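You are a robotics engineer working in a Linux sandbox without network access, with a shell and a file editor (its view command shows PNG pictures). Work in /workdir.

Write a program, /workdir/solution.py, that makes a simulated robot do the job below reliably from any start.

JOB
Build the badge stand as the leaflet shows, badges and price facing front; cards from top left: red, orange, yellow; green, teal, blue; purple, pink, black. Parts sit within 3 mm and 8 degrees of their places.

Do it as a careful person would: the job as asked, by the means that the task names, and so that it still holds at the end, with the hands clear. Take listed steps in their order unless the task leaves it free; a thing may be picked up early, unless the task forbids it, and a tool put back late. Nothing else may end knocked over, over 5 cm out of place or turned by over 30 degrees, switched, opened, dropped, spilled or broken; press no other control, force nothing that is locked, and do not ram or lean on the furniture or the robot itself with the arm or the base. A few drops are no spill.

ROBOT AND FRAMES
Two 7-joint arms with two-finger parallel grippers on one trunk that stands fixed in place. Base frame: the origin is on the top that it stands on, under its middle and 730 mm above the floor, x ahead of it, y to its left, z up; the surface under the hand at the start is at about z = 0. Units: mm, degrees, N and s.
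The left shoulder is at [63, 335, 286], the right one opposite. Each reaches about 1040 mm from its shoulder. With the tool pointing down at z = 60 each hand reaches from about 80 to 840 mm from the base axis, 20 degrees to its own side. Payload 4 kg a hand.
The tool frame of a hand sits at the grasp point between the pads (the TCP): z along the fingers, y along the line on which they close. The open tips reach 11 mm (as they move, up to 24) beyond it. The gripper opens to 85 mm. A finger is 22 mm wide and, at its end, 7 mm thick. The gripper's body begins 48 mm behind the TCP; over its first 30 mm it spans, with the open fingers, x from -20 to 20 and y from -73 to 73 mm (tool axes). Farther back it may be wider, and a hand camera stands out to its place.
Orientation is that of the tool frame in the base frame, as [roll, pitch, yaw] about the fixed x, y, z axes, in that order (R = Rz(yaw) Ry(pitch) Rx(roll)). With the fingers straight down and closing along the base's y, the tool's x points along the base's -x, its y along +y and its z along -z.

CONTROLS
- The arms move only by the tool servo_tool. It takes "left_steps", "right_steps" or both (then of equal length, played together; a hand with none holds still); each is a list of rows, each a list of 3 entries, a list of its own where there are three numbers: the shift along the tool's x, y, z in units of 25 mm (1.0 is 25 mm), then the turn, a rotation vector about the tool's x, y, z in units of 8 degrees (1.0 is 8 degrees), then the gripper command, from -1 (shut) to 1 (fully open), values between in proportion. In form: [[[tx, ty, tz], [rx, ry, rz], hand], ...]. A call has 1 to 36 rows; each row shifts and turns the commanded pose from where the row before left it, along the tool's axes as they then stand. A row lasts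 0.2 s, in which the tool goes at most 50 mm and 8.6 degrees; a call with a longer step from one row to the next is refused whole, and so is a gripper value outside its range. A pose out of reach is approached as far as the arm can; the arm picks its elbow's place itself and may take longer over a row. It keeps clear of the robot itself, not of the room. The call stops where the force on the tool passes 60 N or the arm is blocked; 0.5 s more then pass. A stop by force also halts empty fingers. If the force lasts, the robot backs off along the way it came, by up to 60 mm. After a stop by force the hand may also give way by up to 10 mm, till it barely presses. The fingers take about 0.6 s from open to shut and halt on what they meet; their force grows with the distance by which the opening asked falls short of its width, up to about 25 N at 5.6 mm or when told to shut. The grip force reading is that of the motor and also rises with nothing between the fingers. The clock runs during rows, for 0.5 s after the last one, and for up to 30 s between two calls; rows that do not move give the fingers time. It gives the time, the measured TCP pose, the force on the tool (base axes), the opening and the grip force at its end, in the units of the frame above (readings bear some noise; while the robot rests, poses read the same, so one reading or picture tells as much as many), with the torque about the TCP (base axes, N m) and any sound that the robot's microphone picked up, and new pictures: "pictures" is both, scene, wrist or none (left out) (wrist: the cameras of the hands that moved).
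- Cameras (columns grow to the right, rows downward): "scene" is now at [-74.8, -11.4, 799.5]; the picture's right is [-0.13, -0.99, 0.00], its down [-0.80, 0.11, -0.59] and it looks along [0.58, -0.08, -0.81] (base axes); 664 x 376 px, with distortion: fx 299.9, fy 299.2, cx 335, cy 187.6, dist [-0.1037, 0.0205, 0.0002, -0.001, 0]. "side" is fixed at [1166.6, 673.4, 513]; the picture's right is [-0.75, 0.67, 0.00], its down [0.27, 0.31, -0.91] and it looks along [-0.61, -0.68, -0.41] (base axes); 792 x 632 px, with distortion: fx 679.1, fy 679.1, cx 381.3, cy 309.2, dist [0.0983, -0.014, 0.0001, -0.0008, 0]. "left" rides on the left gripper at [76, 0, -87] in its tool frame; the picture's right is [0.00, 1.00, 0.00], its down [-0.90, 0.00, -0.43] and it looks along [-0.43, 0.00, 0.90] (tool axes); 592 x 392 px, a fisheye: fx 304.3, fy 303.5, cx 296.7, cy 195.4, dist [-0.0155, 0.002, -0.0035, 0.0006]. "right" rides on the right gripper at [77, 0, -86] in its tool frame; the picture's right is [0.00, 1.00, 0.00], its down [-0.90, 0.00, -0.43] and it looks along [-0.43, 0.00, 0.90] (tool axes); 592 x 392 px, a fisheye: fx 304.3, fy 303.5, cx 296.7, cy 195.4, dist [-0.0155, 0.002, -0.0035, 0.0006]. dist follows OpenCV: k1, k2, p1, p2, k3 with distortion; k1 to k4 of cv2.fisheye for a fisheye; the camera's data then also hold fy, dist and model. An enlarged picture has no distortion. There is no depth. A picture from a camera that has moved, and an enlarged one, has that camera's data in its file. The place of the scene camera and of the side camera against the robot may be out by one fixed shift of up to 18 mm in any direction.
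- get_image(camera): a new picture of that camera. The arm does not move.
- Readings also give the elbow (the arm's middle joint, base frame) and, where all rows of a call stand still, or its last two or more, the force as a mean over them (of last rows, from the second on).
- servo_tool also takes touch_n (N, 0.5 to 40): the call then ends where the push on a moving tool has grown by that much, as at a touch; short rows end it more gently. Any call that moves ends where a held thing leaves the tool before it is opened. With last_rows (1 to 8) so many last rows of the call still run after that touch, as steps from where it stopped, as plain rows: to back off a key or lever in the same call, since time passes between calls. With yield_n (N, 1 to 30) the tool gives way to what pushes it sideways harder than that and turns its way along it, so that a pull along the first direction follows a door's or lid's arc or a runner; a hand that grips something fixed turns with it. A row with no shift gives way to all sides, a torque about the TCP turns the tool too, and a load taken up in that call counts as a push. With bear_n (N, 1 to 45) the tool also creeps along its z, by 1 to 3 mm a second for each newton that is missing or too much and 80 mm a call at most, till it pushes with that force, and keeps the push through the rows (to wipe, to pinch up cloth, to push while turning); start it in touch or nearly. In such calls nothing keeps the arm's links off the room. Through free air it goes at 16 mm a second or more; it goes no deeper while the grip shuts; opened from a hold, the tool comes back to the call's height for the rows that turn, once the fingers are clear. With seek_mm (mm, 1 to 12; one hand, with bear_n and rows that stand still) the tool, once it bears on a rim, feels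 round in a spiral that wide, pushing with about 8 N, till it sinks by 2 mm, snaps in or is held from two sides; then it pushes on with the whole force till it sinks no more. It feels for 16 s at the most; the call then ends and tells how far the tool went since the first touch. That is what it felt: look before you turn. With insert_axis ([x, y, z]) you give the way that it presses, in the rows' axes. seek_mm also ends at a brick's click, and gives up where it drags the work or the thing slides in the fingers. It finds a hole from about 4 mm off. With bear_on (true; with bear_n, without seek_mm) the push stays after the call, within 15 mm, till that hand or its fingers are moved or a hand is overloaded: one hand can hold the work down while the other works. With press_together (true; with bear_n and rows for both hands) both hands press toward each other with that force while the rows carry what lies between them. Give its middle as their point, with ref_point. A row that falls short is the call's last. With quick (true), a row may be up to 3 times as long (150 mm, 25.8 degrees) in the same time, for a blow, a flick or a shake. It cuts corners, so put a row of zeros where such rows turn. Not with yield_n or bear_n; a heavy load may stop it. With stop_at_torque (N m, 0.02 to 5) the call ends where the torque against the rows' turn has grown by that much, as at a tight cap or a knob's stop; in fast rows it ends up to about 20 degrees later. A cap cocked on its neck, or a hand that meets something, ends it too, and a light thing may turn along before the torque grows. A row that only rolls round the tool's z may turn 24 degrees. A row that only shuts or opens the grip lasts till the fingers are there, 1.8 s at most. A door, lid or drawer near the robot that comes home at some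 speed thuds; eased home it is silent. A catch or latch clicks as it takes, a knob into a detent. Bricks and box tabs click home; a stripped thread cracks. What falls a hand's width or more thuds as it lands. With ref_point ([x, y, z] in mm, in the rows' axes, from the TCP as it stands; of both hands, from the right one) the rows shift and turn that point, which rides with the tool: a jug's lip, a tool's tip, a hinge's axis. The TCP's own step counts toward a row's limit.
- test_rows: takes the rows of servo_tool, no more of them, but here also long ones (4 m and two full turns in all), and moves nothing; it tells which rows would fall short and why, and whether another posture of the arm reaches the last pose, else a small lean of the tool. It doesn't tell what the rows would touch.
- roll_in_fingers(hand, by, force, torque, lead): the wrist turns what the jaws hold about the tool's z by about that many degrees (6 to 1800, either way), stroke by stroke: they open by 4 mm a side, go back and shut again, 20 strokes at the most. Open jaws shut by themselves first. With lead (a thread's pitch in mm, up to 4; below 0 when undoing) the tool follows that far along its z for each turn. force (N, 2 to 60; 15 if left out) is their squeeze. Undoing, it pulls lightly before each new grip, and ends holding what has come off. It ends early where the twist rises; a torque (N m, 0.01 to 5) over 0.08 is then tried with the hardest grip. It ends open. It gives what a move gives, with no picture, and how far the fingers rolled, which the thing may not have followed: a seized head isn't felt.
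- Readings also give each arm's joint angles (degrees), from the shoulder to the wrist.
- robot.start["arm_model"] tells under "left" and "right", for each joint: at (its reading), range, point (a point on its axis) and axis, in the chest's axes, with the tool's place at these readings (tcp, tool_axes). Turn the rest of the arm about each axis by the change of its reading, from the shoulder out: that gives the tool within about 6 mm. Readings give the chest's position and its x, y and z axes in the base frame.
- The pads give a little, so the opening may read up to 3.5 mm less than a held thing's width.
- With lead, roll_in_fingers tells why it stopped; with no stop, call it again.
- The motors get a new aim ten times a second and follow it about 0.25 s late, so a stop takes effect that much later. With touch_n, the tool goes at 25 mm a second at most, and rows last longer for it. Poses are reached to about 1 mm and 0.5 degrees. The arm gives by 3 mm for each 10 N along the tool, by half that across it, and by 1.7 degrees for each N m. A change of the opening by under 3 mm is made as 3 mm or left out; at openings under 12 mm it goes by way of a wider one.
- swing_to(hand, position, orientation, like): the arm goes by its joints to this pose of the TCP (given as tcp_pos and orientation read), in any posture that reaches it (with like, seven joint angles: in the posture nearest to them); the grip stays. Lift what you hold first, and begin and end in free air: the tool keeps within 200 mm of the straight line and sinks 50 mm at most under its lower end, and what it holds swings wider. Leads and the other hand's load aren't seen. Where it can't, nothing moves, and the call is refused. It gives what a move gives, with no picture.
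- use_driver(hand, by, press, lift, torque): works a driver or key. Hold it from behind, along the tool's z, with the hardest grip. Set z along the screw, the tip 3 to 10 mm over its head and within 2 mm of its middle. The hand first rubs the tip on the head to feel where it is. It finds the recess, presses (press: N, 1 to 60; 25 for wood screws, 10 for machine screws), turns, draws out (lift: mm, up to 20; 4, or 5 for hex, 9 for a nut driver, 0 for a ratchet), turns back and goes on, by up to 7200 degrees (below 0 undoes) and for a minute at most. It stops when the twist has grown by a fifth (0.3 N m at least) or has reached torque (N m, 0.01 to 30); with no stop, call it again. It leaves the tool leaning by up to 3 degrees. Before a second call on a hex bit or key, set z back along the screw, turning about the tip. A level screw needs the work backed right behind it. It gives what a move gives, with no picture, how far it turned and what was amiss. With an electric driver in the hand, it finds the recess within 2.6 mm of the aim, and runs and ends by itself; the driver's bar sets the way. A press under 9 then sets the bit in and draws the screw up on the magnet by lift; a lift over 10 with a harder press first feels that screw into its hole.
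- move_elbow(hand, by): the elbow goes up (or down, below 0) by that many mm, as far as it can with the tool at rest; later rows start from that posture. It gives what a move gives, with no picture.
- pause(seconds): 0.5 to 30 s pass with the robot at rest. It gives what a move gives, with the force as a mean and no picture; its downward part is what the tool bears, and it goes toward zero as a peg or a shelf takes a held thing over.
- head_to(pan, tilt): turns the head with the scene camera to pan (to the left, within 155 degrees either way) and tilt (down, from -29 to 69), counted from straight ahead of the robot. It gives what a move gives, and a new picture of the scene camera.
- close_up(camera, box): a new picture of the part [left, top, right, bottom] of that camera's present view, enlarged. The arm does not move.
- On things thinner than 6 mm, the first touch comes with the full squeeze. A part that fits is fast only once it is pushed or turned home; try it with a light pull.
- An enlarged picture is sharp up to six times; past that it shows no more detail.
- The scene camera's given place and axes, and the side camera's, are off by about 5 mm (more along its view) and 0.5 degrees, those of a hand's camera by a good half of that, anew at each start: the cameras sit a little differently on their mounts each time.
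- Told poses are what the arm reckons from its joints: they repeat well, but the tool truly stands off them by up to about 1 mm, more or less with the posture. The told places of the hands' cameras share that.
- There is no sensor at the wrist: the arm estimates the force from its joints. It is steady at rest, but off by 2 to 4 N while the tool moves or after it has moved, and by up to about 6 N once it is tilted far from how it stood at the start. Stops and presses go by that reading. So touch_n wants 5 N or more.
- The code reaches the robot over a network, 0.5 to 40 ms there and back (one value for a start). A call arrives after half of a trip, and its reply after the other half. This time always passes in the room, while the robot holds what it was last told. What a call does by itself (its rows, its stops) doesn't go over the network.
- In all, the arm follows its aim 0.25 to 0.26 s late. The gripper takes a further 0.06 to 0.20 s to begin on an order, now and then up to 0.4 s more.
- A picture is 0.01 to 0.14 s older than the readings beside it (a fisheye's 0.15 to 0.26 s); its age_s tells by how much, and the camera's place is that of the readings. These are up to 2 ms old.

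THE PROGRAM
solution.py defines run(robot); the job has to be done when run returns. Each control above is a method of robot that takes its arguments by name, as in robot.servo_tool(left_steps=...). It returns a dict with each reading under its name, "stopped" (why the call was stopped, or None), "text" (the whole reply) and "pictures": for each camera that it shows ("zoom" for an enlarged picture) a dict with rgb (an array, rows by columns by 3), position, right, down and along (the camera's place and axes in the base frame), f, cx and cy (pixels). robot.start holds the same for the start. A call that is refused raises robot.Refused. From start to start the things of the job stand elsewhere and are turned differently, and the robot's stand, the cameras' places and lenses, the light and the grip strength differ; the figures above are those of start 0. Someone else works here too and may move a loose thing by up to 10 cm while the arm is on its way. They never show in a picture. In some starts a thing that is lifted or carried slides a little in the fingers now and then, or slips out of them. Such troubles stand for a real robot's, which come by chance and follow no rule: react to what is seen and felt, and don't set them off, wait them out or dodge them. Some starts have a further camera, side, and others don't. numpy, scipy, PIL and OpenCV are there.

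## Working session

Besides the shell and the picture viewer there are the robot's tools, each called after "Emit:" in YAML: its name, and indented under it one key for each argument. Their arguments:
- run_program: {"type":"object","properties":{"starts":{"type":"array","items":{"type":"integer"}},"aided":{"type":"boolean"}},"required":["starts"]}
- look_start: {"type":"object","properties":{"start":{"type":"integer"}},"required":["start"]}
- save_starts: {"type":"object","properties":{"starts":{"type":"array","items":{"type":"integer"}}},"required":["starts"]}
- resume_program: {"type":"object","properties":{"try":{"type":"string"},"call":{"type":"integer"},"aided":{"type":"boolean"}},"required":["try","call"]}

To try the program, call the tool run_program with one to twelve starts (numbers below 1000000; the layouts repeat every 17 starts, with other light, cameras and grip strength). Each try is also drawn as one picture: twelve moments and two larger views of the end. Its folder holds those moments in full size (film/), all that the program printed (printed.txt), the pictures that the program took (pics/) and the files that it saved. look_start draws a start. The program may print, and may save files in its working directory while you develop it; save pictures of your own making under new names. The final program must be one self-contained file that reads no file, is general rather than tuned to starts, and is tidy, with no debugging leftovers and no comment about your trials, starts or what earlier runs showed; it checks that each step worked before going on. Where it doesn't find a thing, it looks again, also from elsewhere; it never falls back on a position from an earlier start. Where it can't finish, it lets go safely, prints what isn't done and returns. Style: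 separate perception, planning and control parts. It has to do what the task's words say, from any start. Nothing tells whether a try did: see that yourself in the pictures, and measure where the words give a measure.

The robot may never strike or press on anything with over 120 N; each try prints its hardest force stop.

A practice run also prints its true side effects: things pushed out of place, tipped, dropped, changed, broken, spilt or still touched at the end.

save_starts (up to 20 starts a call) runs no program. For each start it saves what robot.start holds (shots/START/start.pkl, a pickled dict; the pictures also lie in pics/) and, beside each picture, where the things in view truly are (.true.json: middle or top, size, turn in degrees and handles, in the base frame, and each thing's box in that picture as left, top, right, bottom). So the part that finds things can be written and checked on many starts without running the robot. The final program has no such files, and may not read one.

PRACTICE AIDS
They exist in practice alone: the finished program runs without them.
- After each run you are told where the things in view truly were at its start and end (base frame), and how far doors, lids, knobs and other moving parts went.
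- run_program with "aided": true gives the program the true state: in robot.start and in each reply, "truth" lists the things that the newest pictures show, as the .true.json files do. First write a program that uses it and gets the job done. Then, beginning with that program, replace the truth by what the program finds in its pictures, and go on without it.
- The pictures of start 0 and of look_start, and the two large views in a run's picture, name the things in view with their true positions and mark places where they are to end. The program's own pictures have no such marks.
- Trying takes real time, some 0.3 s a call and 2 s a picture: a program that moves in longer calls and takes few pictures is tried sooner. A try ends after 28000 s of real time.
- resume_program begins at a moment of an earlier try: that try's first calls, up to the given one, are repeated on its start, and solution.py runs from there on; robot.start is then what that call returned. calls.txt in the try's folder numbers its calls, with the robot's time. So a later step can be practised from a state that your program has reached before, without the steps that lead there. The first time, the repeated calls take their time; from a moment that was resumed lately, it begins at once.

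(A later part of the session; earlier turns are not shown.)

```bash
cd /workdir && cat src/b2_parts.py src/c_fit.py
```

```text
# ============================================================================
# The kit.  A part's origin is the middle of its foot, x runs along it, z is up,
# and a printed front faces -y.  The base's origin is the middle of its top and
# its x points to the stand's front.
# ============================================================================

MAT_TOP = 9.0
BASE_SIZE = (178.0, 250.0, 20.0)
CHEEK_SLOT = (-9.0, 98.0)
SLATE_SLOT = 76.0
CHEEK_STEPS = ((46.0, 35.0), (0.0, 65.0), (-46.0, 95.0))
CHEEK_NOTCH = (23.5, 6.0)
RAIL_SIZE = (256.0, 22.0, 22.0)
RAIL_NOTCH = (7.0, 5.0)
CARD_PITCH = 62.0
CARD_LEAN = 2.0
POST_HOLE = 114.0
POST_LENGTH = 104.0
CARD_ROWS = (("red", "orange", "yellow"), ("green", "teal", "blue"), ("purple", "pink", "black"))


def base_shape():
    shape = Shape()
    a, b, depth = BASE_SIZE[0] / 2, BASE_SIZE[1] / 2, BASE_SIZE[2]
    shape.plate([(-a, -depth), (a, -depth), (a, 0), (-a, 0)], 2 * b, foot=False)
    shape.solid((-a, -b, -depth), (a, b, 0))
    for side in (-1, 1):
        shape.slot(vec(CHEEK_SLOT[0], side * CHEEK_SLOT[1], 0), X * 70.6, Y * 3.2)
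    shape.slot(vec(SLATE_SLOT, 0, 0), X * 1.7, Y * 35.5)
    return shape


def cheek_shape():
    shape = Shape()
    outline, risers = [(-70, 0), (70, 0)], (70, 23, -23, -70)
    for (x, top), front, back in zip(CHEEK_STEPS, risers, risers[1:]):
        near, far, floor = x + CHEEK_NOTCH[0] / 2, x - CHEEK_NOTCH[0] / 2, top - CHEEK_NOTCH[1]
        outline += [(front, top), (near, top), (near, floor), (far, floor), (far, top), (back, top)]
        shape.solid((front, -3, 0), (-70, 3, floor))
        shape.solid((front, -3, 0), (near, 3, top))
        shape.solid((far, -3, 0), (back, 3, top))
    shape.plate(outline, 6.0)
    return shape


def bar_shape(height, notches=()):
    shape = Shape()
    a, b = RAIL_SIZE[0] / 2, RAIL_SIZE[1] / 2
    half, depth = RAIL_NOTCH[0] / 2, RAIL_NOTCH[1]
    cuts = [corner for x in notches for corner in ((x - half, 0), (x - half, depth), (x + half, depth), (x + half, 0))]
    shape.plate([(-a, 0), *cuts, (a, 0), (a, height), (-a, height)], 2 * b + 0.15)
    shape.solid((-a, -b, 0), (a, b, height))
    return shape


def rail_shape(drilled):
    top = RAIL_SIZE[2]
    shape = bar_shape(top, (-CHEEK_SLOT[1], CHEEK_SLOT[1]))
    for x in (-CARD_PITCH, 0, CARD_PITCH):
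        shape.slot(vec(x, 0, top), X * 28.5, Y * 1.1)
    for x in (-POST_HOLE, POST_HOLE) if drilled else ():
        shape.ring(vec(x, 0, top), 6.1, Z, hole=True)
    return shape


def header_shape():
    shape = bar_shape(42.0)
    for side in (-1, 1):
        for a, b, face, inward in shape.frame(vec(0, side * 11.1, 21), X * 120, Z * 17, side * Y):
            shape.edge(a, b, face, face, dark=inward)
    return shape


def sheet_shape(width, thickness, height):
    shape = Shape()
    a, cut = width / 2, 1.5
    shape.plate([(cut - a, 0), (a - cut, 0), (a, cut), (a, height), (-a, height), (-a, cut)], thickness)
    shape.solid((-a, -thickness / 2, 0), (a, thickness / 2, height))
    return shape


def card_shape():
    shape = sheet_shape(56.0, 1.5, 70.0)
    shape.solid((-18, -5.5, 26), (18, 0, 46))
    shape.solid((-12, -5.5, 17), (12, 0, 55))
    return shape


def holder_shape(length, width, height):
    shape = Shape()
    a = length / 2
    shape.plate([(-a, 0), (a, 0), (a, height), (-a, height)], width, foot=False)
    shape.solid((-a, -width / 2, 0), (a, width / 2, height))
    return shape


def leaflet_shape():
    shape = Shape()
    shape.plate([(-210, 0), (210, 0), (210, 297), (-210, 297)], 1.0)
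    shape.solid((-210, 0, 0), (210, 3, 297))
    return shape


class Kind:
    """A sort of part: its shape, the holder it waits in, and how it is gripped and seated.

    `pinches` lists (x, lowest z of the pads, closing across or along the part, width);
    `depth` is how far the part sinks into its place, and `turns` are the ways it fits there;
    `play` is how far it may stray, along and about its axes, while it sits there.
    """

    def __init__(self, name, shape, pinches=(), depth=0.0, turns=(0,), holder=None, play=None):
        self.name, self.shape, self.pinches, self.depth, self.turns = name, shape, pinches, depth, turns
        self.holder = holder
        self.play = np.array(play or (1.0, 1.0, 0.8, 1.5, 0.3, 0.8))
        self.height = shape.corners[:, 2].max()
        self.foot = np.outer((-1, 1), X * shape.corners[:, 0].max())
        self.landmarks = np.vstack([s.landmarks() for s in (shape, holder) if s])


BAR_GRIPS = (0, -20, 20, -45, 45, -66, 66, -76, 76)
BAR_PLAY = (1.0, 1.0, 0.8, 0.4, 0.15, 0.3)
BASE = Kind("base", base_shape(), play=(0.9, 0.9, 0.7, 0.06, 0.06, 0.1))
LEAFLET = Kind("leaflet", leaflet_shape())
CHEEK = Kind("cheek", cheek_shape(), [(-40, 62, Y, 6), (-52, 62, Y, 6)], 11.0, holder=holder_shape(80, 26.6, 14),
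             play=(1.0, 1.0, 0.8, 0.6, 0.1, 0.2))
RAIL = Kind("plain rail", rail_shape(False), [(x, 4, Y, 22) for x in BAR_GRIPS], 11.0, (0, 180), play=BAR_PLAY)
DRILLED = Kind("drilled rail", rail_shape(True), RAIL.pinches, 11.0, (0, 180), play=BAR_PLAY)
CARD = Kind("card", card_shape(), [(0, 58.5, Y, 1.5)], 11.0, holder=holder_shape(48, 16.3, 10),
            play=(0.8, 0.6, 0.8, 3.5, 0.3, 0.6))
POST = Kind("dowel", Rod(6.0, POST_LENGTH, 1.2), [(0, 74, Y, 12)], 11.0, range(0, 360, 45), holder=Rod(14, 18, 0.3),
            play=(1.0, 1.0, 0.8, 1.0, 1.0, 0.01))
HEADER = Kind("header", header_shape(), [(x, 16, Y, 22) for x in BAR_GRIPS], 11.0, (0, 180), play=BAR_PLAY)
SLATE = Kind("price slate", sheet_shape(70.0, 3.0, 32.0), [(0, 14, X, 70)], 11.0, holder=holder_shape(48, 15.8, 12))
KIT = {HEADER: 1, RAIL: 2, DRILLED: 1, CHEEK: 2, POST: 2, CARD: 9, SLATE: 1}


class Part(Body):
    """A part of the kit, with the holder that it waits in, if it has one."""

    def __init__(self, kind, at):
        super().__init__(kind.name, kind.shape, at)
        self.kind = kind
        self.holders = [Body("holder", kind.holder, levelled(at))] if kind.holder else []
        self.tint = None


# ============================================================================
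# The robot's hand, in its tool frame.
# ============================================================================

CAMERA_MOUNT = shift(76.5, 0, -86.2) @ turn(Z, 90) @ turn(X, -25.5)
PAD_HALF = 11.0


def fingertip(opening):
    """How far the tips reach beyond the grasp point."""
    return 24.5 - 57.15 * (1 - math.sqrt(1 - ((opening / 2 - 6) / 57.15) ** 2))


@functools.lru_cache(maxsize=None)
def hand_shape(opening, pads=True):
    shape = Shape()
    inner, tip, knuckle = opening / 2, fingertip(opening), 64 + opening * 10 / 85
    heights = [tip - 37, tip - 42, *np.linspace(tip - 47, -70, 7)]
    outer = [inner + 22, inner + 29, *np.minimum(np.linspace(inner + 37, knuckle + 8, 6), knuckle)]
    within = np.maximum(np.linspace(inner + 1, 4, 8), 4)
    for s in (-1, 1):
        if pads:
            shape.solid((-PAD_HALF, s * inner, tip - 38), (PAD_HALF, s * (inner + 6.6), tip))
            shape.solid((-9, s * inner, tip - 38), (9, s * (inner + 13.5), tip - 6))
        for i, wide in enumerate((14, 14, 14, 20, 20, 20, 20, 20)):
            shape.solid((-wide, s * within[i], heights[i + 1]), (wide, s * outer[i], heights[i]))
    shape.solid((-20, -42, -100), (20, 42, -48))
    shape.solid((-39, -39, -145), (39, 39, -100))
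    shape.solid((-47, -47, -355), (47, 47, -145))
    shape.solid((-57, -20, -123), (-30, 20, -82))
    shape.solid((62, -16, -116), (100, 16, -82))
    shape.solid((40, -47, -178), (88, 47, -138))
    return shape


def link_body(a, b, radius):
    along = unit(b - a)
    side = unit(np.cross(Z + 0.01 * X, along))
    length = np.linalg.norm(b - a)
    frame = pose(np.array([along, side, np.cross(along, side)]).T, a)
    return Body("arm", block((-radius, -radius, -radius), (length, radius, radius)), frame)


class Picture:
    """One picture with its camera; `pose` has the camera's right, down and along as axes."""

    def __init__(self, data, mount=None, screens=()):
        self.rgb = cv2.GaussianBlur(np.asarray(data["rgb"], np.float32), (0, 0), 0.8)
        self.size = vec(*self.rgb.shape[1::-1])
        axes = Rotation.from_matrix(np.array([data[k] for k in ("right", "down", "along")], float).T)
        self.stance = Body("stance", None, pose(axes.as_matrix(), data["position"]))
        self.mount = mount or Body("mount", None, np.eye(4))
        self.focal = vec(data["f"], data.get("fy") or data["f"])
        self.centre = vec(data["cx"], data["cy"])
        self.lens = data.get("model")
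        self.dist = data.get("dist")
        self.screens = list(screens)

    @property
    def pose(self):
        return self.stance.pose @ self.mount.pose

    def project(self, points):
        p = apply(inv(self.pose), points)
        xy, depth = p[..., :2], p[..., 2:]
        if self.lens == "fisheye":
            r = np.maximum(np.linalg.norm(xy, axis=-1, keepdims=True), 1e-9)
            angle = np.arctan2(r, depth)
            xy = xy / r * angle * np.polyval([*self.dist[::-1], 1], np.minimum(angle, 1.3) ** 2)
        else:
            xy = xy / np.maximum(depth, 1e-3)
            if self.lens:
                r2 = np.minimum((xy ** 2).sum(-1, keepdims=True), 3.0)
                xy = xy * (1 + self.dist[0] * r2 + self.dist[1] * r2 ** 2)
        return xy * self.focal + self.centre - 0.5

    def holds(self, uv, margin=3.0):
        inside = ((uv > margin) & (uv < self.size - 1 - margin)).all(-1)
        if self.lens == "fisheye":
            inside &= np.linalg.norm((uv - self.centre) / self.focal, axis=-1) < 1.0
        return inside

    def sample(self, uv, image=None):
        flat = uv.reshape(-1, uv.shape[-2], 2).astype(np.float32)
        image = self.rgb if image is None else image
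        out = cv2.remap(image, flat, None, cv2.INTER_LINEAR, borderMode=cv2.BORDER_REPLICATE)
        return out.reshape(*uv.shape[:-1], *image.shape[2:])


def hidden(points, eye, body, grow):
    """Which of the points the body hides from the eye."""
    back = inv(body.pose)
    start = apply(back, points)[:, None]
    ray = apply(back, eye) - start
    ray[np.abs(ray) < 1e-6] = 1e-6
    centres, halves = body.shape.solids
    t1, t2 = (centres - halves - grow - start) / ray, (centres + halves + grow - start) / ray
    enter, leave = np.minimum(t1, t2).max(-1), np.maximum(t1, t2).min(-1)
    return ((enter < leave) & (leave > 0) & (leave < 1)).any(1)


class Probes:
    """The pieces of one body's edges that one picture shows."""

    def __init__(self, picture, body, others):
        self.picture, self.body = picture, body
        eye = picture.pose[:3, 3]
        local_eye = apply(inv(body.pose), eye)
        rows = body.shape.probes(local_eye)
        mid = (rows[:, 0:3] + rows[:, 3:6]) / 2
        distance = np.linalg.norm(local_eye - mid, axis=1)
        facing = (rows[:, 6:12].reshape(-1, 2, 3) * unit(local_eye - mid)[:, None]).sum(-1)
        breadth = facing * rows[:, 15:17] * (picture.focal[0] / distance)[:, None]
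        sliver = (facing.min(1) > 0) & (breadth.min(1) < 3.5)
        a, b, mid = (apply(body.pose, p) for p in (rows[:, 0:3], rows[:, 3:6], mid))
        ua, ub = picture.project(a), picture.project(b)
        keep = (facing.max(1) > 0.05) & ~sliver & picture.holds(ua) & picture.holds(ub)
        keep &= np.linalg.norm(ub - ua, axis=1) > 0.25 * np.linalg.norm(b - a, axis=1) * picture.focal[0] / distance
        for other in list(others) + picture.screens:
            if keep.any() and not (other is body and isinstance(body.shape, Rod)):
                ends = hidden(np.vstack([a[keep], b[keep]]), eye, other, -0.2 if other is body else 0.6)
                keep[keep] = ~ends.reshape(2, -1).any(0)
        self.keep, self.mid, self.ends = keep, mid[keep], (ua[keep], ub[keep])
        self.uv = picture.project(self.mid)
        self.normal = unit(ub - ua)[keep][:, ::-1] * vec(-1, 1)
        self.per_mm = picture.focal[0] / distance[keep]
        self.noise = np.hypot(0.6, 0.1 * self.per_mm)
        self.run = unit(rows[keep, 3:6] - rows[keep, 0:3])
        self.match = np.zeros(keep.sum())
        self.slope = np.stack([((picture.project(self.mid + 0.1 * axis) - self.uv) * self.normal).sum(1) / 0.1
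                               for axis in (X, Y, Z)], 1)
        self.dark = np.sign(((rows[keep, 12:15] @ body.pose[:3, :3].T) * self.slope).sum(1))

    def __len__(self):
        return len(self.mid)

    def jacobian(self, frame):
        """Pixels across the edge for each mm and degree that the points move in `frame`."""
        R = frame[:3, :3]
        return np.hstack([self.slope @ R, np.radians(np.cross(self.mid - frame[:3, 3], self.slope)) @ R])

    def steps(self, reach, count):
        """The strongest steps in colour across each probe: their offsets in pixels and strengths (0 to 1)."""
        offsets = np.arange(-math.ceil(reach.max()) - 2, math.ceil(reach.max()) + 3)
        along = np.linspace(0, 1, 7)[None, :, None, None]
        a, b = (e[:, None, None] for e in self.ends)
        uv = a + along * (b - a) + offsets[:, None] * self.normal[:, None, None]
        colour = self.picture.sample(uv).mean(1)
        change = (colour[:, 2:] - colour[:, :-2]) / (colour[:, 1:-1].mean(-1, keepdims=True) + 25)
        plain = np.sqrt((change ** 2).mean(-1))
        signed = np.maximum(-self.dark[:, None] * change.mean(-1), 0)
        force = np.where(self.dark[:, None] == 0, plain, signed)
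        before, here, after = force[:, :-2], force[:, 1:-1], force[:, 2:]
        peak = (here > before) & (here >= after) & (np.abs(offsets[2:-2]) <= reach[:, None])
        where = offsets[2:-2] + 0.5 * (after - before) / np.maximum(2 * here - before - after, 1e-9)
        strength = peak * here ** 2 / (here ** 2 + 0.05 ** 2) * (here > 0.02)
        best = np.argsort(-strength * np.exp(-(offsets[2:-2] / reach[:, None]) ** 2), axis=1)[:, :count]
        return np.take_along_axis(where * peak, best, 1), np.take_along_axis(strength, best, 1)


class Fit:
    """Moves bodies and cameras until the bodies' edges lie on the edges in the pictures.

    `free` maps each frame that may move (a body, a picture's stance, a camera's mount) to how
    unsure it is: six spreads along and about its own axes, or a covariance.  Bodies that are
    not free pin the pictures down; `others` only hide things.
    """

    def __init__(self, pictures, bodies, free, others=(), starts=24):
        self.pictures, self.bodies = pictures, list(bodies)
        self.others = self.bodies + [b for b in others if b not in self.bodies]
        self.slots = {frame: slice(6 * i, 6 * i + 6) for i, frame in enumerate(free)}
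        self.prior = np.zeros((6 * len(free), 6 * len(free)))
        for frame, spread in free.items():
            spread = np.asarray(spread, float)
            self.prior[self.slots[frame], self.slots[frame]] = spread if spread.ndim == 2 else np.diag(spread ** 2)
        self.prior += 1e-8 * np.eye(len(self.prior))
        self.origin = {frame: frame.pose.copy() for frame in free}
        self.cover = self.prior
        self.sets = []
        self.solve(starts)

    def solve(self, starts):
        for share, count in ((1.0, starts), (0.2, 4), (0.0, 1)):
            self.gather()
            if self.sets:
                self.improve(share, count)

    def gather(self):
        self.sets = [p for picture in self.pictures for body in self.bodies
                     if len(p := Probes(picture, body, self.others))]

    def improve(self, share, starts):
        rows = [self.rows(p) for p in self.sets]
        J = np.vstack(rows)
        doubt = [share * np.sqrt(((r @ self.prior) * r).sum(1)) for r in rows]
        found = [p.steps(np.minimum(2.5 * d + 4, 70), 8 if share else 3) for p, d in zip(self.sets, doubt)]
        where, strength = (np.vstack(part) for part in zip(*found))
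        noise = np.concatenate([p.noise for p in self.sets])
        doubt = np.concatenate(doubt)
        moved = np.concatenate([untwist(inv(self.origin[f]) @ f.pose) for f in self.slots])
        pull = np.linalg.inv(self.prior)
        guesses = np.random.default_rng(0).normal(size=(starts, len(pull))) @ np.linalg.cholesky(self.prior).T
        guesses *= 0.8 * share
        guesses[0] = 0
        best = None
        for step in guesses:
            for heat in (0.5, 0.35, 0.25, 0.17, 0.11, 0.07, 0.04, 0.02, 0, 0, 0):
                width = np.hypot(noise, heat * doubt)
                vote = strength * np.exp(-0.5 * ((where - (J @ step)[:, None]) / (1.3 * width[:, None])) ** 2)
                total = vote.sum(1)
                aim = (vote * where).sum(1) / (total + 1e-9)
                weight = total / (total + 0.3) / width ** 2 / 3
                normal = J.T @ (J * weight[:, None]) + pull
                step = np.linalg.solve(normal, J.T @ (weight * aim) - pull @ moved)
            score = vote.max(1).sum() - 0.5 * (step + moved) @ pull @ (step + moved)
            if best is None or score > best[0]:
                best = score, step, normal, vote.max(1)
        self.score, step, normal, match = best
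        self.cover = np.linalg.inv(normal)
        for frame, slot in self.slots.items():
            frame.pose = frame.pose @ twist(step[slot])
        for probes, part in zip(self.sets, np.split(match, np.cumsum([len(p) for p in self.sets]))):
            probes.match = part

    def rows(self, probes):
        J = np.zeros((len(probes), len(self.prior)))
        picture = probes.picture
        for frame, at, sign in ((probes.body, probes.body.pose, 1), (picture.stance, picture.stance.pose, -1),
                                (picture.mount, picture.pose, -1)):
            if frame in self.slots:
                J[:, self.slots[frame]] = sign * probes.jacobian(at)
        return J

    def shown(self, body):
        return sum(len(p) for p in self.sets if p.body is body)

    def support(self, body, axis=None):
        """The share of the body's edges that the pictures bear out, or of those across one of its axes."""
        found = expected = 0.0
        for p in self.sets:
            if p.body is body:
                weight = np.ones(len(p)) if axis is None else np.abs(p.run @ axis) < 0.7
                found, expected = found + weight @ p.match, expected + weight.sum()
        return found / (expected + 0.5)

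    def doubt(self, body, points):
        """How unsure the places of these points of the body are, at worst."""
        cover = self.cover[self.slots[body], self.slots[body]]
        levers = [np.hstack([np.eye(3), np.radians(np.cross(np.eye(3), point)).T]) for point in points]
        return max(math.sqrt(np.trace(lever @ cover @ lever.T)) for lever in levers)


class Forecast(Fit):
    """How sure a fit would be from pictures that are not taken yet."""

    def solve(self, starts):
        self.gather()
        normal = np.linalg.inv(self.prior)
        for probes in self.sets:
            J = self.rows(probes) / np.maximum(probes.noise, 0.3 * probes.per_mm)[:, None]
            normal += J.T @ J / 3
        self.cover = np.linalg.inv(normal)
```

```bash
cd /workdir && cat src/c2_search.py src/c3_find.py src/d_kin.py
```

```text
class Survey:
    """Wide pictures laid onto level planes, to search a whole region for a shape."""

    CELL = 2.0

    def __init__(self, pictures, low, high, known=()):
        self.pictures = pictures
        xs, ys = (np.arange(a, b, self.CELL) for a, b in zip(low, high))
        self.grid = np.stack([*np.meshgrid(xs, ys, indexing="ij"), np.zeros((len(xs), len(ys)))], -1)
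        self.padded = [cv2.getOptimalDFTSize(n + 80) for n in self.grid.shape[:2]]
        self.fields = [self.edge_field(p, known) for p in pictures]
        self.levels = {}

    @staticmethod
    def edge_field(picture, known):
        """For each pixel the edge's direction and strength as a tensor, and whether nothing known is there."""
        level = picture.rgb.mean(-1, keepdims=True) + 25
        dv, du = (2 * g / level for g in np.gradient(picture.rgb, axis=(0, 1)))
        tensor = np.stack([(du * du).mean(-1), (du * dv).mean(-1), (dv * dv).mean(-1)], -1)
        tensor = cv2.GaussianBlur(tensor, (0, 0), 1.0)
        tensor /= tensor[..., :1] + tensor[..., 2:] + 0.07 ** 2
        open_view = np.ones(level.shape[:2], np.uint8)
        for body in [*picture.screens, *known]:
            for corners in body.corners().reshape(-1, 8, 3):
                points = (corners[:, None] + corners[None]).reshape(-1, 3) / 2
                if apply(inv(picture.pose), points)[:, 2].min() > 15:
                    cv2.fillConvexPoly(open_view, cv2.convexHull(picture.project(points).astype(np.int32)), 0)
        return np.dstack([tensor, cv2.erode(open_view, np.ones((5, 5)))]).astype(np.float32)

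    def mat(self, base):
        """The cells on the mat: the rectangle round what has the tint of the ground beside the base."""
        outside = (np.abs(apply(inv(base.pose), self.grid)[..., :2]) - vec(*BASE_SIZE[:2]) / 2).max(-1)
        votes = np.zeros(outside.shape)
        for picture, field in zip(self.pictures, self.fields):
            uv = picture.project(self.grid + MAT_TOP * Z)
            seen = picture.holds(uv) & (picture.sample(uv, field)[..., 3] > 0.5)
            colour = picture.sample(uv) + 3
            tint = np.log(colour[..., 1] / colour[..., 0])
            beside = seen & (outside > 15) & (outside < 45)
            if beside.sum() > 500:
                votes += seen * np.where(np.abs(tint - np.percentile(tint[beside], 65)) < 0.22, 1, -0.7)
        labels, _ = ndimage.label(ndimage.binary_opening(votes > 0, iterations=3) | (outside < 15))
        cells = np.argwhere(labels == labels[np.unravel_index(outside.argmin(), outside.shape)])
        outline = cv2.boxPoints(cv2.minAreaRect(cells[:, ::-1].astype(np.int32))).astype(np.int32)
        return cv2.fillConvexPoly(np.zeros(outside.shape, np.uint8), outline, 1) > 0

    def level(self, z):
        """Spectra of the evidence for level edges (by direction) and for upright ones at that height."""
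        if z not in self.levels:
            lying = standing = count = 0
            for picture, field in zip(self.pictures, self.fields):
                uv = picture.project(self.grid + z * Z)
                uu, uv_, vv, seen = np.moveaxis(picture.sample(uv, field), -1, 0)
                seen = seen * picture.holds(uv)
                a, b = np.gradient(uv[..., 0]), np.gradient(uv[..., 1])
                xx, xy, yy = (uu * a[i] * a[j] + uv_ * (a[i] * b[j] + b[i] * a[j]) + vv * b[i] * b[j]
                              for i, j in ((0, 0), (0, 1), (1, 1)))
                edge = seen * (uu + vv) * (xx - yy + 2j * xy) / (xx + yy + 1e-9)
                away = (self.grid - picture.pose[:3, 3]) @ np.array([1, 1j, 0])
                lying = lying + edge
                standing = standing - (edge * np.conj(away) ** 2).real / (np.abs(away) ** 2 + 30 ** 2)
                count = count + seen
            self.levels[z] = [scipy.fft.fft2((m / (count + 0.5)).astype(np.complex64), self.padded)
                              for m in (lying, standing)]
        return self.levels[z]

    def scores(self, rows, T):
        """How well the pictures show these probes at pose T, for each shift of T over the grid."""
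        mid = apply(T, (rows[:, 0:3] + rows[:, 3:6]) / 2)
        run = (rows[:, 3:6] - rows[:, 0:3]) @ T[:3, :3].T
        weight = np.linalg.norm(run, axis=1)
        rise = np.abs(unit(run)[:, 2])
        standing = rise > 0.95
        upward = (rows[:, 6:12].reshape(-1, 2, 3) @ T[2, :3]).max(1) > 0.3
        heights = np.where(rise > 0.3, np.round(mid[:, 2] / 12) * 12, np.round(mid[:, 2]))
        value = np.where(standing, 1, -np.conj(unit(run[:, :2]) @ np.array([1, 1j])) ** 2) * weight
        used = np.where(standing, mid[:, 2] > T[2, 3] + 14, upward) & (mid[:, 2] < 130)
        cells = np.round(-mid[:, :2] / self.CELL).astype(int) % self.padded
        total = 0
        for which, z in set(zip(standing[used].astype(int), heights[used])):
            group = used & (standing == which) & (heights == z)
            kernel = np.zeros(self.padded, np.complex64)
            np.add.at(kernel, tuple(cells[group].T), value[group])
            total = total + scipy.fft.fft2(kernel) * self.level(z)[which]
        return scipy.fft.ifft2(total).real[:self.grid.shape[0], :self.grid.shape[1]] / weight[used].sum()

    def candidates(self, kind, rest, yaws, count, area=True):
        """The likeliest poses of a thing that lies as `rest` says, turned by one of the yaws."""
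        best, best_yaw = np.full(self.grid.shape[:2], -np.inf), np.zeros(self.grid.shape[:2])
        for yaw in yaws:
            score = self.scores(kind.landmarks, turn(Z, yaw) @ rest)
            best_yaw[score > best] = yaw
            best = np.maximum(best, score)
        peaks = np.argwhere((best == ndimage.maximum_filter(best, 11)) & area)
        peaks = peaks[np.argsort(-best[tuple(peaks.T)])[:count]]
        return [upright(*self.grid[i, j], best_yaw[i, j]) @ rest for i, j in peaks]


REGION = ((200, -480), (930, 480))
STANCE_DOUBT = (0.6, 0.6, 0.6, 0.06, 0.06, 0.06)
LOOSE_IN_HOLDER = (2, 2, 0.5, 1.5, 0.3, 2)
CARD_TINTS = {
    "red": (0.81, 0.31, 0.3), "orange": (1.05, 0.63, 0.34), "yellow": (1.08, 0.94, 0.38),
    "green": (0.43, 0.66, 0.44), "teal": (0.3, 0.61, 0.65), "blue": (0.32, 0.45, 0.74),
    "purple": (0.52, 0.39, 0.66), "pink": (1.02, 0.69, 0.82), "black": (0.26, 0.26, 0.27),
}


def patch(xs, ys, zs):
    return np.array(list(itertools.product(xs, ys, zs)), float)


def colours_at(body, points, face, picture, others):
    """The colours that the picture shows at these points of one of the body's faces."""
    points, eye = apply(body.pose, points), picture.pose[:3, 3]
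    uv = picture.project(points)
    keep = picture.holds(uv) & (unit(eye - points) @ body.pose[:3, :3] @ face > 0.3)
    for other in [o for o in others if o is not body] + picture.screens:
        keep &= ~hidden(points, eye, other, 1.0)
    return picture.sample(uv[keep]) + 3 if keep.any() else np.zeros((0, 3))


def is_drilled(rail, pictures, others):
    """Whether the rail's top is dark where the dowel holes would be."""
    ratios = []
    for picture, end in itertools.product(pictures, (-1, 1)):
        hole = colours_at(rail, patch(end * POST_HOLE + vec(-2, 2), (-2, 2), [22]), Z, picture, others)
        wood = colours_at(rail, patch(end * vec(97, 101), (-5, 5), [22]), Z, picture, others)
        if len(hole) and len(wood):
            ratios.append(np.median(hole) / np.median(wood))
    return bool(ratios) and np.median(ratios) < 0.68


def find_base(pictures, mounts):
    """Finds the base and, since it lies level on the mat, how the hand cameras sit on their mounts."""
    rest = shift(z=MAT_TOP + BASE_SIZE[2])
    for at in Survey(pictures, *REGION).candidates(BASE, rest, range(0, 360, 2), 3):
        base = Part(BASE, at)
        for mount in mounts:
            mount.pose = np.eye(4)
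        free = {base: (5, 5, 0.3, 0.05, 0.05, 1.5), **{mount: (4, 4, 7, 0.4, 0.4, 0.4) for mount in mounts}}
        if Fit(pictures, [base], free, starts=48).support(base) > 0.65:
            return base
    return None


def calibrate(base, pictures, mounts):
    free = {base: (2, 2, 0.2, 0.03, 0.03, 0.5), **{mount: (3, 3, 3, 0.3, 0.3, 0.3) for mount in mounts}}
    free.update({picture.stance: (0.4, 0.4, 0.4, 0.04, 0.04, 0.04) for picture in pictures})
    Fit(pictures, [base], free, starts=6)


def locate(kind, count, pictures, known, area, rest, yaws, spread):
    """Up to `count` things of that kind that the pictures bear out, clear of what is known."""
    trials = []
    survey = Survey(pictures, *REGION, known)
    for at in survey.candidates(kind, rest, yaws, 2 * count + 8, area):
        group = [Part(kind, at)]
        group += group[0].holders
        if clearance(group, known) > (2 if kind.holder else -3):
            fit = Fit(pictures, group, dict.fromkeys(group, spread), known, starts=8)
            shown = [fit.shown(body) for body in group]
            trials.append((np.dot(shown, [fit.support(body) for body in group]) / (sum(shown) + 20), group))
    found, taken = [], []
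    for support, group in sorted(trials, key=lambda trial: -trial[0]):
        if support > 0.38 and len(found) < count and clearance(group, taken) > 1:
            found.append(group[0])
            taken += group
    return found


class Scene:
    """The base, the parts and whatever else stands on the table."""

    def __init__(self, base, pictures):
        self.base = base
        self.parts = []
        self.mistaken = []
        self.mat = Survey(pictures, *REGION, [base]).mat(base)
        self.fixtures = locate(LEAFLET, 1, pictures, [base], ~self.mat, shift(z=3) @ turn(X, -29),
                               range(56, 126, 2), (5, 3, 2, 2, 0.2, 1))

    def bodies(self, *without):
        holders = [holder for part in self.parts for holder in part.holders]
        return [body for body in (self.base, *self.parts, *holders, *self.fixtures) if body not in without]

    def of(self, *kinds):
        return [part for part in self.parts if part.kind in kinds]

    def lacking(self, *kinds):
        return sum(KIT[kind] for kind in kinds or KIT) - len(self.of(*kinds or KIT))

    def search(self, pictures):
        """Adds the parts that are still lacking, as far as the pictures show them."""
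        for kinds, step, span in (((HEADER,), 1.5, 180), ((RAIL, DRILLED), 1.5, 180), ((CHEEK,), 3, 360),
                                  ((POST,), 360, 360), ((CARD,), 6, 180), ((SLATE,), 6, 180)):
            kind, count = kinds[0], self.lacking(*kinds)
            if count <= 0:
                continue
            area, spread = (self.mat, LOOSE_IN_HOLDER) if kind.holder else (True, (3, 2, 4, 1, 1, 1))
            known = self.bodies() + [part for part in self.mistaken if part.kind is kind]
            for part in locate(kind, count, pictures, known, area, shift(z=MAT_TOP),
                               np.arange(0, span, step), spread):
                if kind is RAIL and is_drilled(part, pictures, self.bodies()):
                    part = Part(DRILLED, part.pose)
                if self.lacking(part.kind) > 0:
                    self.parts.append(part)

    def inspect(self, sheet, picture):
        """Takes a close look at a card or the slate: whether it is one, which way its print faces, and its tint."""
        if apply(inv(sheet.pose), picture.pose[:3, 3])[1] > 0:
            sheet.pose = sheet.pose @ turn(Z, 180)
        others = self.bodies(sheet)
        fit = Fit([picture], [sheet, *sheet.holders], dict.fromkeys([sheet, *sheet.holders], LOOSE_IN_HOLDER), others)
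        if fit.shown(sheet) > 25 and fit.support(sheet) < 0.35:
            self.parts.remove(sheet)
            self.mistaken.append(sheet)
            return
        width, front, top = np.abs(sheet.shape.corners[:8]).max(0)
        rim = colours_at(sheet, patch(np.linspace(6 - width, width - 6, 12), [-front], top - vec(2.5, 3.5, 4.5)),
                         -Y, picture, others)
        face = colours_at(sheet, patch(np.linspace(6 - width, width - 6, 45), [-front], top - np.arange(7, 22)),
                          -Y, picture, others)
        if len(rim) < 30 or len(face) < 550:
            return
        tint = np.median(rim, 0)
        lighter = (face / tint).max(1)
        white = np.median(face[lighter >= np.percentile(lighter, 88)], 0)
        if (white / tint).max() < 1.22:
            sheet.pose = sheet.pose @ turn(Z, 180)
            white = np.percentile(picture.rgb, 97, axis=(0, 1))
        sheet.tint = tint / white

    def name_cards(self):
        """Gives each card the colour name that suits its tint, using each name once."""
        cards = self.of(CARD)
        seen, known = np.log([card.tint + 0.1 for card in cards]), np.log(np.array([*CARD_TINTS.values()]) + 0.1)
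        seen += known.mean(0) - seen.mean(0)
        for card, name in zip(*linear_sum_assignment(((seen[:, None] - known) ** 2).sum(-1))):
            cards[card].name = f"{[*CARD_TINTS][name]} card"


# ============================================================================
# Planning: postures, paths, grips and viewpoints.
# ============================================================================

LIFT = 22.0
HIGH_HOVER = 12.0
LOW_HOVER = 4.0
HOLD_DOUBT = (2.0, 0.5, 2.0, 0.4, 2.0, 0.4)


class Kinematics:
    """One arm's joints: where they put the tool, and the elbow-up posture for a tool pose."""

    def __init__(self, start, hand):
        model = start["arm_model"][hand]
        chest = pose(np.array(start["chest axes"], float).T, start["chest position"])
        self.zero = np.array(model["at"], float)
        self.limits = np.array(model["range"], float)
        self.points = apply(chest, model["point"])
        self.axes = unit(np.array(model["axis"], float) @ chest[:3, :3].T)
        tool_axes = Rotation.from_matrix(np.array(model["tool_axes"], float).T).as_matrix()
        self.tool = chest @ pose(tool_axes, model["tcp"])
        self.shoulder = self.points[1]
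        self.wrist_back = np.linalg.norm(self.points[5] - self.tool[:3, 3])
        self.spin_sign = np.sign(self.axes[6] @ self.tool[:3, 2])
        stretched = self.chain(vec(0, 0, 0, 0, 0, 0, 0))[1]
        self.upper = np.linalg.norm(stretched[3] - stretched[1])
        self.span = np.linalg.norm(stretched[5] - stretched[1])

    def chain(self, joints):
        """The tool's pose, and a point on and the direction of each joint's axis."""
        rots = Rotation.from_rotvec(np.radians(joints - self.zero)[:, None] * self.axes).as_matrix()
        T, points, axes = np.eye(4), [], []
        for R, point, axis in zip(rots, self.points, self.axes):
            points.append(T[:3, :3] @ point + T[:3, 3])
            axes.append(T[:3, :3] @ axis)
            T = T @ pose(R, point - R @ point)
        return T @ self.tool, np.array(points), np.array(axes)

    def wrist(self, T):
        return T[:3, 3] - self.wrist_back * T[:3, 2]

    def slack(self, T):
        """How much farther the arm could stretch."""
        return self.span - np.linalg.norm(self.wrist(T) - self.shoulder)

    def elbow(self, T):
        line = self.wrist(T) - self.shoulder
        length = min(np.linalg.norm(line), self.span)
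        along = (length ** 2 + self.upper ** 2 - (self.span - self.upper) ** 2) / (2 * length)
        up = unit(np.cross(np.cross(line, Z), line))
        return self.shoulder + along * unit(line) + math.sqrt(max(self.upper ** 2 - along ** 2, 0)) * up

    def eased(self, T, slack=15.0):
        """T, with the wrist swung about the fingers toward the shoulder as far as it takes to reach it."""
        for _ in range(45):
            if self.slack(T) >= slack:
                break
            T = pose(turn(np.cross(-T[:3, 2], self.shoulder - T[:3, 3]), 1)[:3, :3] @ T[:3, :3], T[:3, 3])
        return T

    def posture(self, T):
        """Joint angles for the pose with the elbow over the arm's line, or None."""
        if self.slack(T) < 4:
            return None
        wrist = self.wrist(T) - self.shoulder
        q = vec(math.degrees(math.atan2(wrist[1], wrist[0])) * self.axes[0][2], 35, 0, 75, 0, 70, 0)
        local = self.chain(q)[0][:3, :3].T @ T[:3, :3]
        q[6] = self.spin_sign * math.degrees(math.atan2(local[1, 0] - local[0, 1], local[0, 0] + local[1, 1]))
        free = [0, 1, 3, 4, 5, 6]
        for _ in range(40):
            now, points, axes = self.chain(q)
            error = np.concatenate([(T[:3, 3] - now[:3, 3]) / 300, np.radians(rotvec(T @ inv(now)))])
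            if np.abs(error).max() < 1e-3:
                q[6] = (q[6] + 180) % 360 - 180
                inside = (q > self.limits[:, 0] + 3) & (q < self.limits[:, 1] - 3)
                return q if inside.all() else None
            J = np.vstack([np.cross(axes, now[:3, 3] - points).T / 300, axes.T])[:, free]
            step = np.degrees(np.linalg.solve(J.T @ J + 1e-4 * np.eye(6), J.T @ error))
            q[free] += step * min(1.0, 25 / np.abs(step).max())
        return None

    def reaches(self, T, slack=8.0):
        """Whether T can be held with room to spare in every joint."""
        joints = self.posture(T) if self.slack(T) >= slack else None
        return joints is not None and abs(joints[6]) < 140 and abs(joints[5]) < 108 and abs(joints[4]) < 110

    def line(self, A, B):
        """The way from A to B as a function of 0 to 1, turning the wrist the way its joint allows."""
        ends = [self.posture(T) for T in (A, B)] if gap(A, B)[1] > 30 else [None]
        spin = 0.0 if any(q is None for q in ends) else self.spin_sign * (ends[1][6] - ends[0][6])
        step = untwist(inv(A) @ B @ turn(Z, -spin))
        whirl = np.linalg.norm(step[3:] + spin * Z) + 0.2 * min(np.linalg.norm(step[3:]), abs(spin))
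        return (lambda s: A @ twist(step * s) @ turn(Z, spin * s)), np.linalg.norm(step[:3]), whirl

    def rows(self, start, waypoints, pace):
        """Poses one row apart through the waypoints, starting and ending each stretch gently."""
        poses = []
        for A, B in zip([start] + waypoints, waypoints):
            way, length, whirl = self.line(A, B)
            effort = max(length / pace, whirl / 7.5)
            speeds = np.ones(max(1, math.ceil(effort)))
            if length > 30 and pace > 20 or whirl > 12:
                speeds = np.concatenate([[0.4], np.ones(max(1, math.ceil(effort - 0.7))), [0.3]])
            poses += [way(s) for s in np.cumsum(speeds) / speeds.sum()]
        return poses


def look_pose(target, distance, heading, dip, above=8.0):
    """The tool pose whose camera sees the target from that far, `dip` below level and `above` its middle."""
    T = tool_down(heading, 90 - dip - 25.5 + above)
    sight = apply(turn(Z, heading) @ turn(Y, dip), X)
    return shift(*(np.asarray(target, float) - distance * sight - T[:3, :3] @ CAMERA_MOUNT[:3, 3])) @ T
```

```bash
cd /workdir && cat src/e_plan.py src/f_control.py
```

```text
class Seat:
    """A place in the stand: the kind of part it takes, the seats that carry it, and the part once it is in."""

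    def __init__(self, name, kind, bearers=(), mouth=None):
        self.name, self.kind, self.bearers, self.mouth = name, kind, bearers, mouth
        self.part = None
        self.turn = 0

    def carriers(self):
        return [seat.part for seat in self.bearers]

    def goal(self, above=None):
        """The part's pose when it is home, or when its foot is that far above the mouth."""
        mouth = self.mouth(*(part.pose for part in self.carriers()))
        return mouth @ shift(z=-self.kind.depth if above is None else above) @ turn(Z, self.turn)

    def error(self, part, above=None):
        """The part's offset from its goal, in the goal's axes."""
        return untwist(inv(self.goal(above)) @ part.pose)

    def scope(self, part):
        """Points round the part and the nearby bits of what carries it."""
        back = inv(self.goal(0))
        reach = np.abs(self.kind.shape.corners).max(0) + 32
        near = [np.clip(apply(back, carrier.corners()), -reach, reach) for carrier in self.carriers()]
        return np.vstack([part.corners(), *(apply(inv(back), points) for points in near)])


def leaflet_steps(base):
    """The seats in the leaflet's order.  Facing the stand's front, left to right is along the base's y."""

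    def fixed(T):
        return lambda carrier: carrier @ T

    def bridging(point):
        return lambda left, right: spanning(apply(left, point), apply(right, point))

    ground = Seat("base", BASE)
    ground.part = base
    sides = (("left", -1), ("right", 1))
    cheeks = [Seat(f"{name} cheek", CHEEK, [ground], fixed(shift(CHEEK_SLOT[0], s * CHEEK_SLOT[1])))
              for name, s in sides]
    rails = [Seat(f"{name} rail", kind, cheeks, bridging(vec(x, 0, top)))
             for name, kind, (x, top) in zip(("low", "middle", "top"), (RAIL, RAIL, DRILLED), CHEEK_STEPS)]
    lean = turn(X, CARD_LEAN)
    cards = [Seat(f"{colour} card", CARD, [rail], fixed(shift((i - 1) * CARD_PITCH, 0, RAIL_SIZE[2]) @ lean))
             for row, rail in zip(CARD_ROWS, rails[::-1]) for i, colour in enumerate(row)]
    posts = [Seat(f"{name} dowel", POST, rails[-1:], fixed(shift(s * POST_HOLE, 0, RAIL_SIZE[2]))) for name, s in sides]
    header = Seat("header", HEADER, posts, bridging(vec(0, 0, POST_LENGTH)))
    slate = Seat("price slate", SLATE, [ground], fixed(shift(SLATE_SLOT) @ turn(Z, 90)))
    return [*cheeks, *rails, *cards, *posts, header, slate]


class Grip:
    """A way for one arm to hold a part: the tool's pose in the part's frame, and the jaws' width."""

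    def __init__(self, arm, part, pinch, heading, lean):
        x, low, _, self.width = pinch
        self.arm, self.part = arm, part
        tool, tip = tool_down(heading, lean), fingertip(self.width)
        pad = tool[:3, 2] * (tip - 8)
        height = low - tip * tool[2, 2] + PAD_HALF * abs(tool[2, 0])
        self.tool = shift(x - pad[0], -pad[1], height) @ tool
        self.opening = self.pick_turn = self.place_turn = self.cost = None

    def at(self, part_pose):
        return part_pose @ self.tool


def squared(hold, planned):
    """The part's pose in the hand once the pads have centred it and turned it flat against them."""
    step = untwist(hold @ inv(planned))
    return twist(step * vec(1, 0, 1, 0, 1, 0)) @ planned


def doubt_in_hand(hold, spread):
    """Spreads along and about the tool's axes at the pads, as a covariance in the held part's axes."""
    pads = inv(hold) @ shift(z=12)
    R, lever = pads[:3, :3], np.cross(np.eye(3), pads[:3, 3])
    carry = np.block([[R, np.radians(lever @ R)], [np.zeros((3, 3)), R]])
    return carry @ np.diag(np.square(spread)) @ carry.T


def grip_options(arms, part):
    """Grips on the part with their costs: upright, central and by the nearer arm is cheapest."""
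    first = part.kind.pinches[0][0]
    for arm, pinch, flip, lean in itertools.product(arms, part.kind.pinches, (0, 180), range(-45, 46, 5)):
        cost = abs(lean) / 8 + abs(pinch[0] - first) / 25 - arm.sign * part.pose[1, 3] / 150
        yield cost, (arm, part, pinch, flip + (90 if pinch[2] is X else 0), lean)


def workable(grip, at, turns, lift, obstacles, margin):
    """The turn of the part, and the widest opening, with which the hand reaches and fits there."""
    kin, part = grip.arm.kin, grip.part
    options = [(turn_, grip.at(at @ turn(Z, turn_))) for turn_ in turns]
    for turn_, T in sorted(options, key=lambda option: -option[1][0, 0] - kin.slack(option[1]) / 100):
        if kin.slack(raised(T, lift)) > 6 and kin.reaches(T) and kin.reaches(raised(T, lift), 6):
            for opening in (grip.width + 2 * spare for spare in (7.5, 5.5, 4)):
                own = Body("hand", hand_shape(round(grip.width), False), grip.tool)
                if separation(own, part.moved(np.eye(4))) > 0.5 and \
                        clearance(grip.arm.bodies(T, opening), obstacles) >= margin:
                    return turn_, opening
    return None


def choose_grip(arms, part, seat, scene):
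    """The cheapest grip on the part that works both where it is and at the seat, or None."""
    options = sorted(grip_options(arms, part), key=lambda option: option[0])
    obstacles, kind = scene.bodies(part), seat.kind
    for margin in (3.5, 1.5):
        for cost, option in options:
            grip = Grip(*option)
            pick = workable(grip, levelled(part.pose), kind.turns, LIFT, obstacles, margin)
            place = pick and workable(grip, seat.goal(), kind.turns, kind.depth + HIGH_HOVER, obstacles, margin)
            if place:
                grip.pick_turn, grip.place_turn, grip.opening = pick[0], place[0], min(pick[1], place[1])
                grip.cost = cost - margin
                return grip
    return None


def choose_part(arms, parts, seat, twin, scene):
    """The grip on whichever part suits the seat, bearing in mind that the other must suit its twin."""
    plans = []
    for part in parts:
        grip = choose_grip(arms, part, seat, scene)
        if grip:
            rest = [choose_grip(arms, other, twin, scene) for other in parts if twin and other is not part]
            plans.append((grip.cost + sum(later.cost if later else 20 for later in rest), grip))
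    return min(plans, key=lambda plan: plan[0])[1] if plans else None


def room(arm, T, obstacles, other):
    """How far the arm and its load stay from the things, and less by a margin from the other arm."""
    movers = arm.laden(T)
    return min(clearance(movers, obstacles), clearance(movers, other, 60) - 20)


def route(arm, start, goal, obstacles, other):
    """Waypoints that take the arm up, across and down to the goal clear of everything, or None."""
    kin = arm.kin

    def clear(A, B, margin):
        way, length, whirl = kin.line(A, B)
        stops = (way(s) for s in np.linspace(0, 1, 2 + int(length / 20 + whirl / 6)))
        return all(kin.slack(T) > 2 and room(arm, T, obstacles, other) >= margin for T in stops)

    ends = (start, goal)
    margins = [min(8.0, free / 2, free - 1.5) for free in (room(arm, T, obstacles, other) for T in ends)]
    if margins[1] < -3:
        return None
    for margin, height in itertools.product((16, 7), np.arange(max(T[2, 3] for T in ends), 420, 20)):
        tops = [kin.eased(at_height(T, height), min(15, kin.slack(T))) for T in ends]
        if clear(*tops, margin) and all(map(clear, ends, tops, margins)):
            return [T for T, before in zip([*tops, goal], [start, *tops]) if max(gap(before, T)) > 0.5]
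    return None


def passage(arm, other, goal, obstacles):
    """Moves, as (arm, waypoints), that bring the arm to the goal; either arm may have to stand aside first."""
    for legs in ([(arm, goal)],
                 [(other, parked(other)), (arm, goal)],
                 [(other, parked(other)), (arm, parked(arm)), (arm, goal)],
                 [(arm, parked(arm)), (other, parked(other)), (arm, goal)]):
        at, moves = {arm: arm.aim, other: other.aim}, []
        if other.load is not None:
            legs = [leg for leg in legs if leg[0] is arm]
        for mover, to in legs:
            still = other if mover is arm else arm
            path = route(mover, at[mover], to, obstacles, still.laden(at[still]))
            if path is None:
                break
            moves.append((mover, path))
            at[mover] = to
        else:
            return moves
    return None


def parked(arm):
    return shift(480, arm.sign * 400, 330) @ tool_down(-arm.sign * 90)


def viewpoints(arm, target, obstacles, other, headings, dips, distances):
    """Poses from which the arm can look at the target, well clear of everything."""
    for heading, dip, distance, above in itertools.product(headings, dips, distances, (8, -12)):
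        T = look_pose(target, distance, heading, dip, above)
        if arm.kin.slack(T) > 12 and T[2, 2] < -0.6 and T[2, 3] > 120:
            bodies = arm.bodies(T, 85)
            if clearance(bodies, obstacles) > 25 and clearance(bodies, other, 60) > 45 and arm.kin.reaches(T):
                yield T


def lookouts(observer, worker, worker_poses, seat, part, obstacles):
    """Poses for the observer, sorted by how well they and the worker's camera pin down the hovering part."""
    held = part.moved(seat.goal(LOW_HOVER))
    at_work = worker.bodies(worker_poses[0], seat.kind.pinches[0][3])
    busy = [body for T in worker_poses for body in worker.bodies(T, 40)]

    def doubt(T):
        views = [worker.view(worker_poses[0], at_work), observer.view(T, at_work + observer.bodies(T, 85))]
        free = {held: doubt_in_hand(inv(worker_poses[0]) @ held.pose, HOLD_DOUBT), views[1].stance: STANCE_DOUBT}
        return Forecast(views, [held, *seat.carriers()], free, obstacles).doubt(held, seat.kind.foot)

    headings = -observer.sign * np.arange(50, 211, 20)
    options = [(doubt(T), T) for T in viewpoints(observer, held.pose[:3, 3], [*obstacles, held], busy,
                                                 headings, (35, 50, 65), (240, 320, 400))]
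    stay = observer.bodies(observer.aim, 85)
    if clearance(stay, [*obstacles, held]) > 25 and clearance(stay, busy, 60) > 45:
        options.append((0.85 * doubt(observer.aim), observer.aim))
    return [T for _, T in sorted(options, key=lambda option: option[0])]


# ============================================================================
# Control: one arm's motion, grip and camera.
# ============================================================================


class Trouble(Exception):
    """A step did not work."""


class Arm:
    """Drives one arm and remembers what it was last told and what it holds."""

    def __init__(self, robot, side, readings):
        self.robot, self.side, self.readings = robot, side, readings
        self.kin = Kinematics(robot.start, side)
        self.mount = Body("mount", None, np.eye(4))
        self.lens = Picture(robot.start["pictures"][side], self.mount)
        self.sign = 1 if side == "left" else -1
        self.aim = self.pose
        self.opening = 85.0
        self.load = None
        self.hold = None

    def read(self, name):
        return self.readings[f"{self.side}_{name}"]

    @property
    def pose(self):
        return pose(Rotation.from_euler("xyz", self.read("orientation"), degrees=True).as_matrix(), self.read("tcp_pos"))

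    @property
    def width(self):
        return min(max(self.read("gripper_width"), 0.0), 85.0)

    def bodies(self, T=None, opening=None):
        """The hand and forearm as they stand, or as they would stand at T."""
        elbow = vec(*self.read("elbow")) if T is None else self.kin.elbow(T)
        T = self.pose if T is None else T
        hand = Body("hand", hand_shape(round(self.width if opening is None else opening)), T)
        return [hand, link_body(self.kin.wrist(T), elbow, 50)]

    def laden(self, T):
        """The hand, the forearm and the load, as they would stand at T."""
        if self.load is None:
            return self.bodies(T, max(self.width, self.opening))
        return self.bodies(T) + [self.load.moved(T @ self.hold)]

    def call(self, action, **arguments):
        reply = action(**arguments)
        self.readings.update(reply)
        if self.load is not None:
            self.load.pose = self.pose @ self.hold
        return reply["stopped"]

    def follow(self, poses, rest=0, **options):
        """Goes through the poses, one a row, then rests; returns why it stopped early, if it did."""
        grip = float(np.clip(self.opening / 42.5 - 1, -1, 1))
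        poses = list(poses) + [poses[-1] if len(poses) else self.aim] * rest
        for first in range(0, len(poses), 36):
            batch = [self.aim] + poses[first:first + 36]
            steps = [untwist(inv(a) @ b) for a, b in zip(batch, batch[1:])]
            rows = [[(step[:3] / 25).tolist(), (step[3:] / 8).tolist(), grip] for step in steps]
            stopped = self.call(self.robot.servo_tool, **{f"{self.side}_steps": rows}, pictures="none", **options)
            distance, angle = gap(batch[-1], self.pose)
            if stopped or "bear_n" in options or distance > 25 or angle > 10:
                self.aim = self.pose
                return stopped
            self.aim = batch[-1]
        return None

    def move(self, waypoints, rest=2, pace=45.0, **options):
        """Runs smoothly through the waypoints."""
        stopped = self.follow(self.kin.rows(self.aim, waypoints, pace), rest, **options)
        if not stopped and rest >= 2:
            self.aim = blend(self.aim, self.pose, 0.4)
        return stopped

    def creep(self, T):
        """Goes to a pose close by; the arm ignores the smallest steps, so it comes in from above."""
        return self.move([raised(T, 3), T], 3, pace=4)

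    def swing(self, T):
        """Goes to T by the joints, into the elbow-up posture."""
        angles = Rotation.from_matrix(T[:3, :3]).as_euler("xyz", degrees=True)
        self.call(self.robot.swing_to, hand=self.side, position=T[:3, 3].tolist(), orientation=angles.tolist(),
                  like=self.kin.posture(T).tolist())
        self.aim = self.pose

    def grip(self, opening):
        self.opening = opening
        self.follow([], rest=3)

    def view(self, T, screens=()):
        """What the camera would cover with the tool at T."""
        view = copy.copy(self.lens)
        view.stance, view.screens = Body("stance", None, T @ CAMERA_MOUNT), list(screens)
        return view

    def box_around(self, points, margin=8.0):
        """The part of the camera's picture that holds the points."""
        view = self.view(self.pose)
        uv = view.project(points)
        low, high = uv.min(0) - margin, uv.max(0) + margin
        low, high = np.clip(low, 0, view.size - 41), np.clip(high, 40, view.size - 1)
        return [*low.tolist(), *np.maximum(high, low + 40).tolist()]

    def picture(self, screens, points=None):
        """A wide picture, or a close-up of the points."""
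        if points is None:
            data = self.robot.get_image(camera=self.side)["pictures"][self.side]
        else:
            data = self.robot.close_up(camera=self.side, box=self.box_around(points))["pictures"]["zoom"]
        return Picture(data, self.mount, screens)
```

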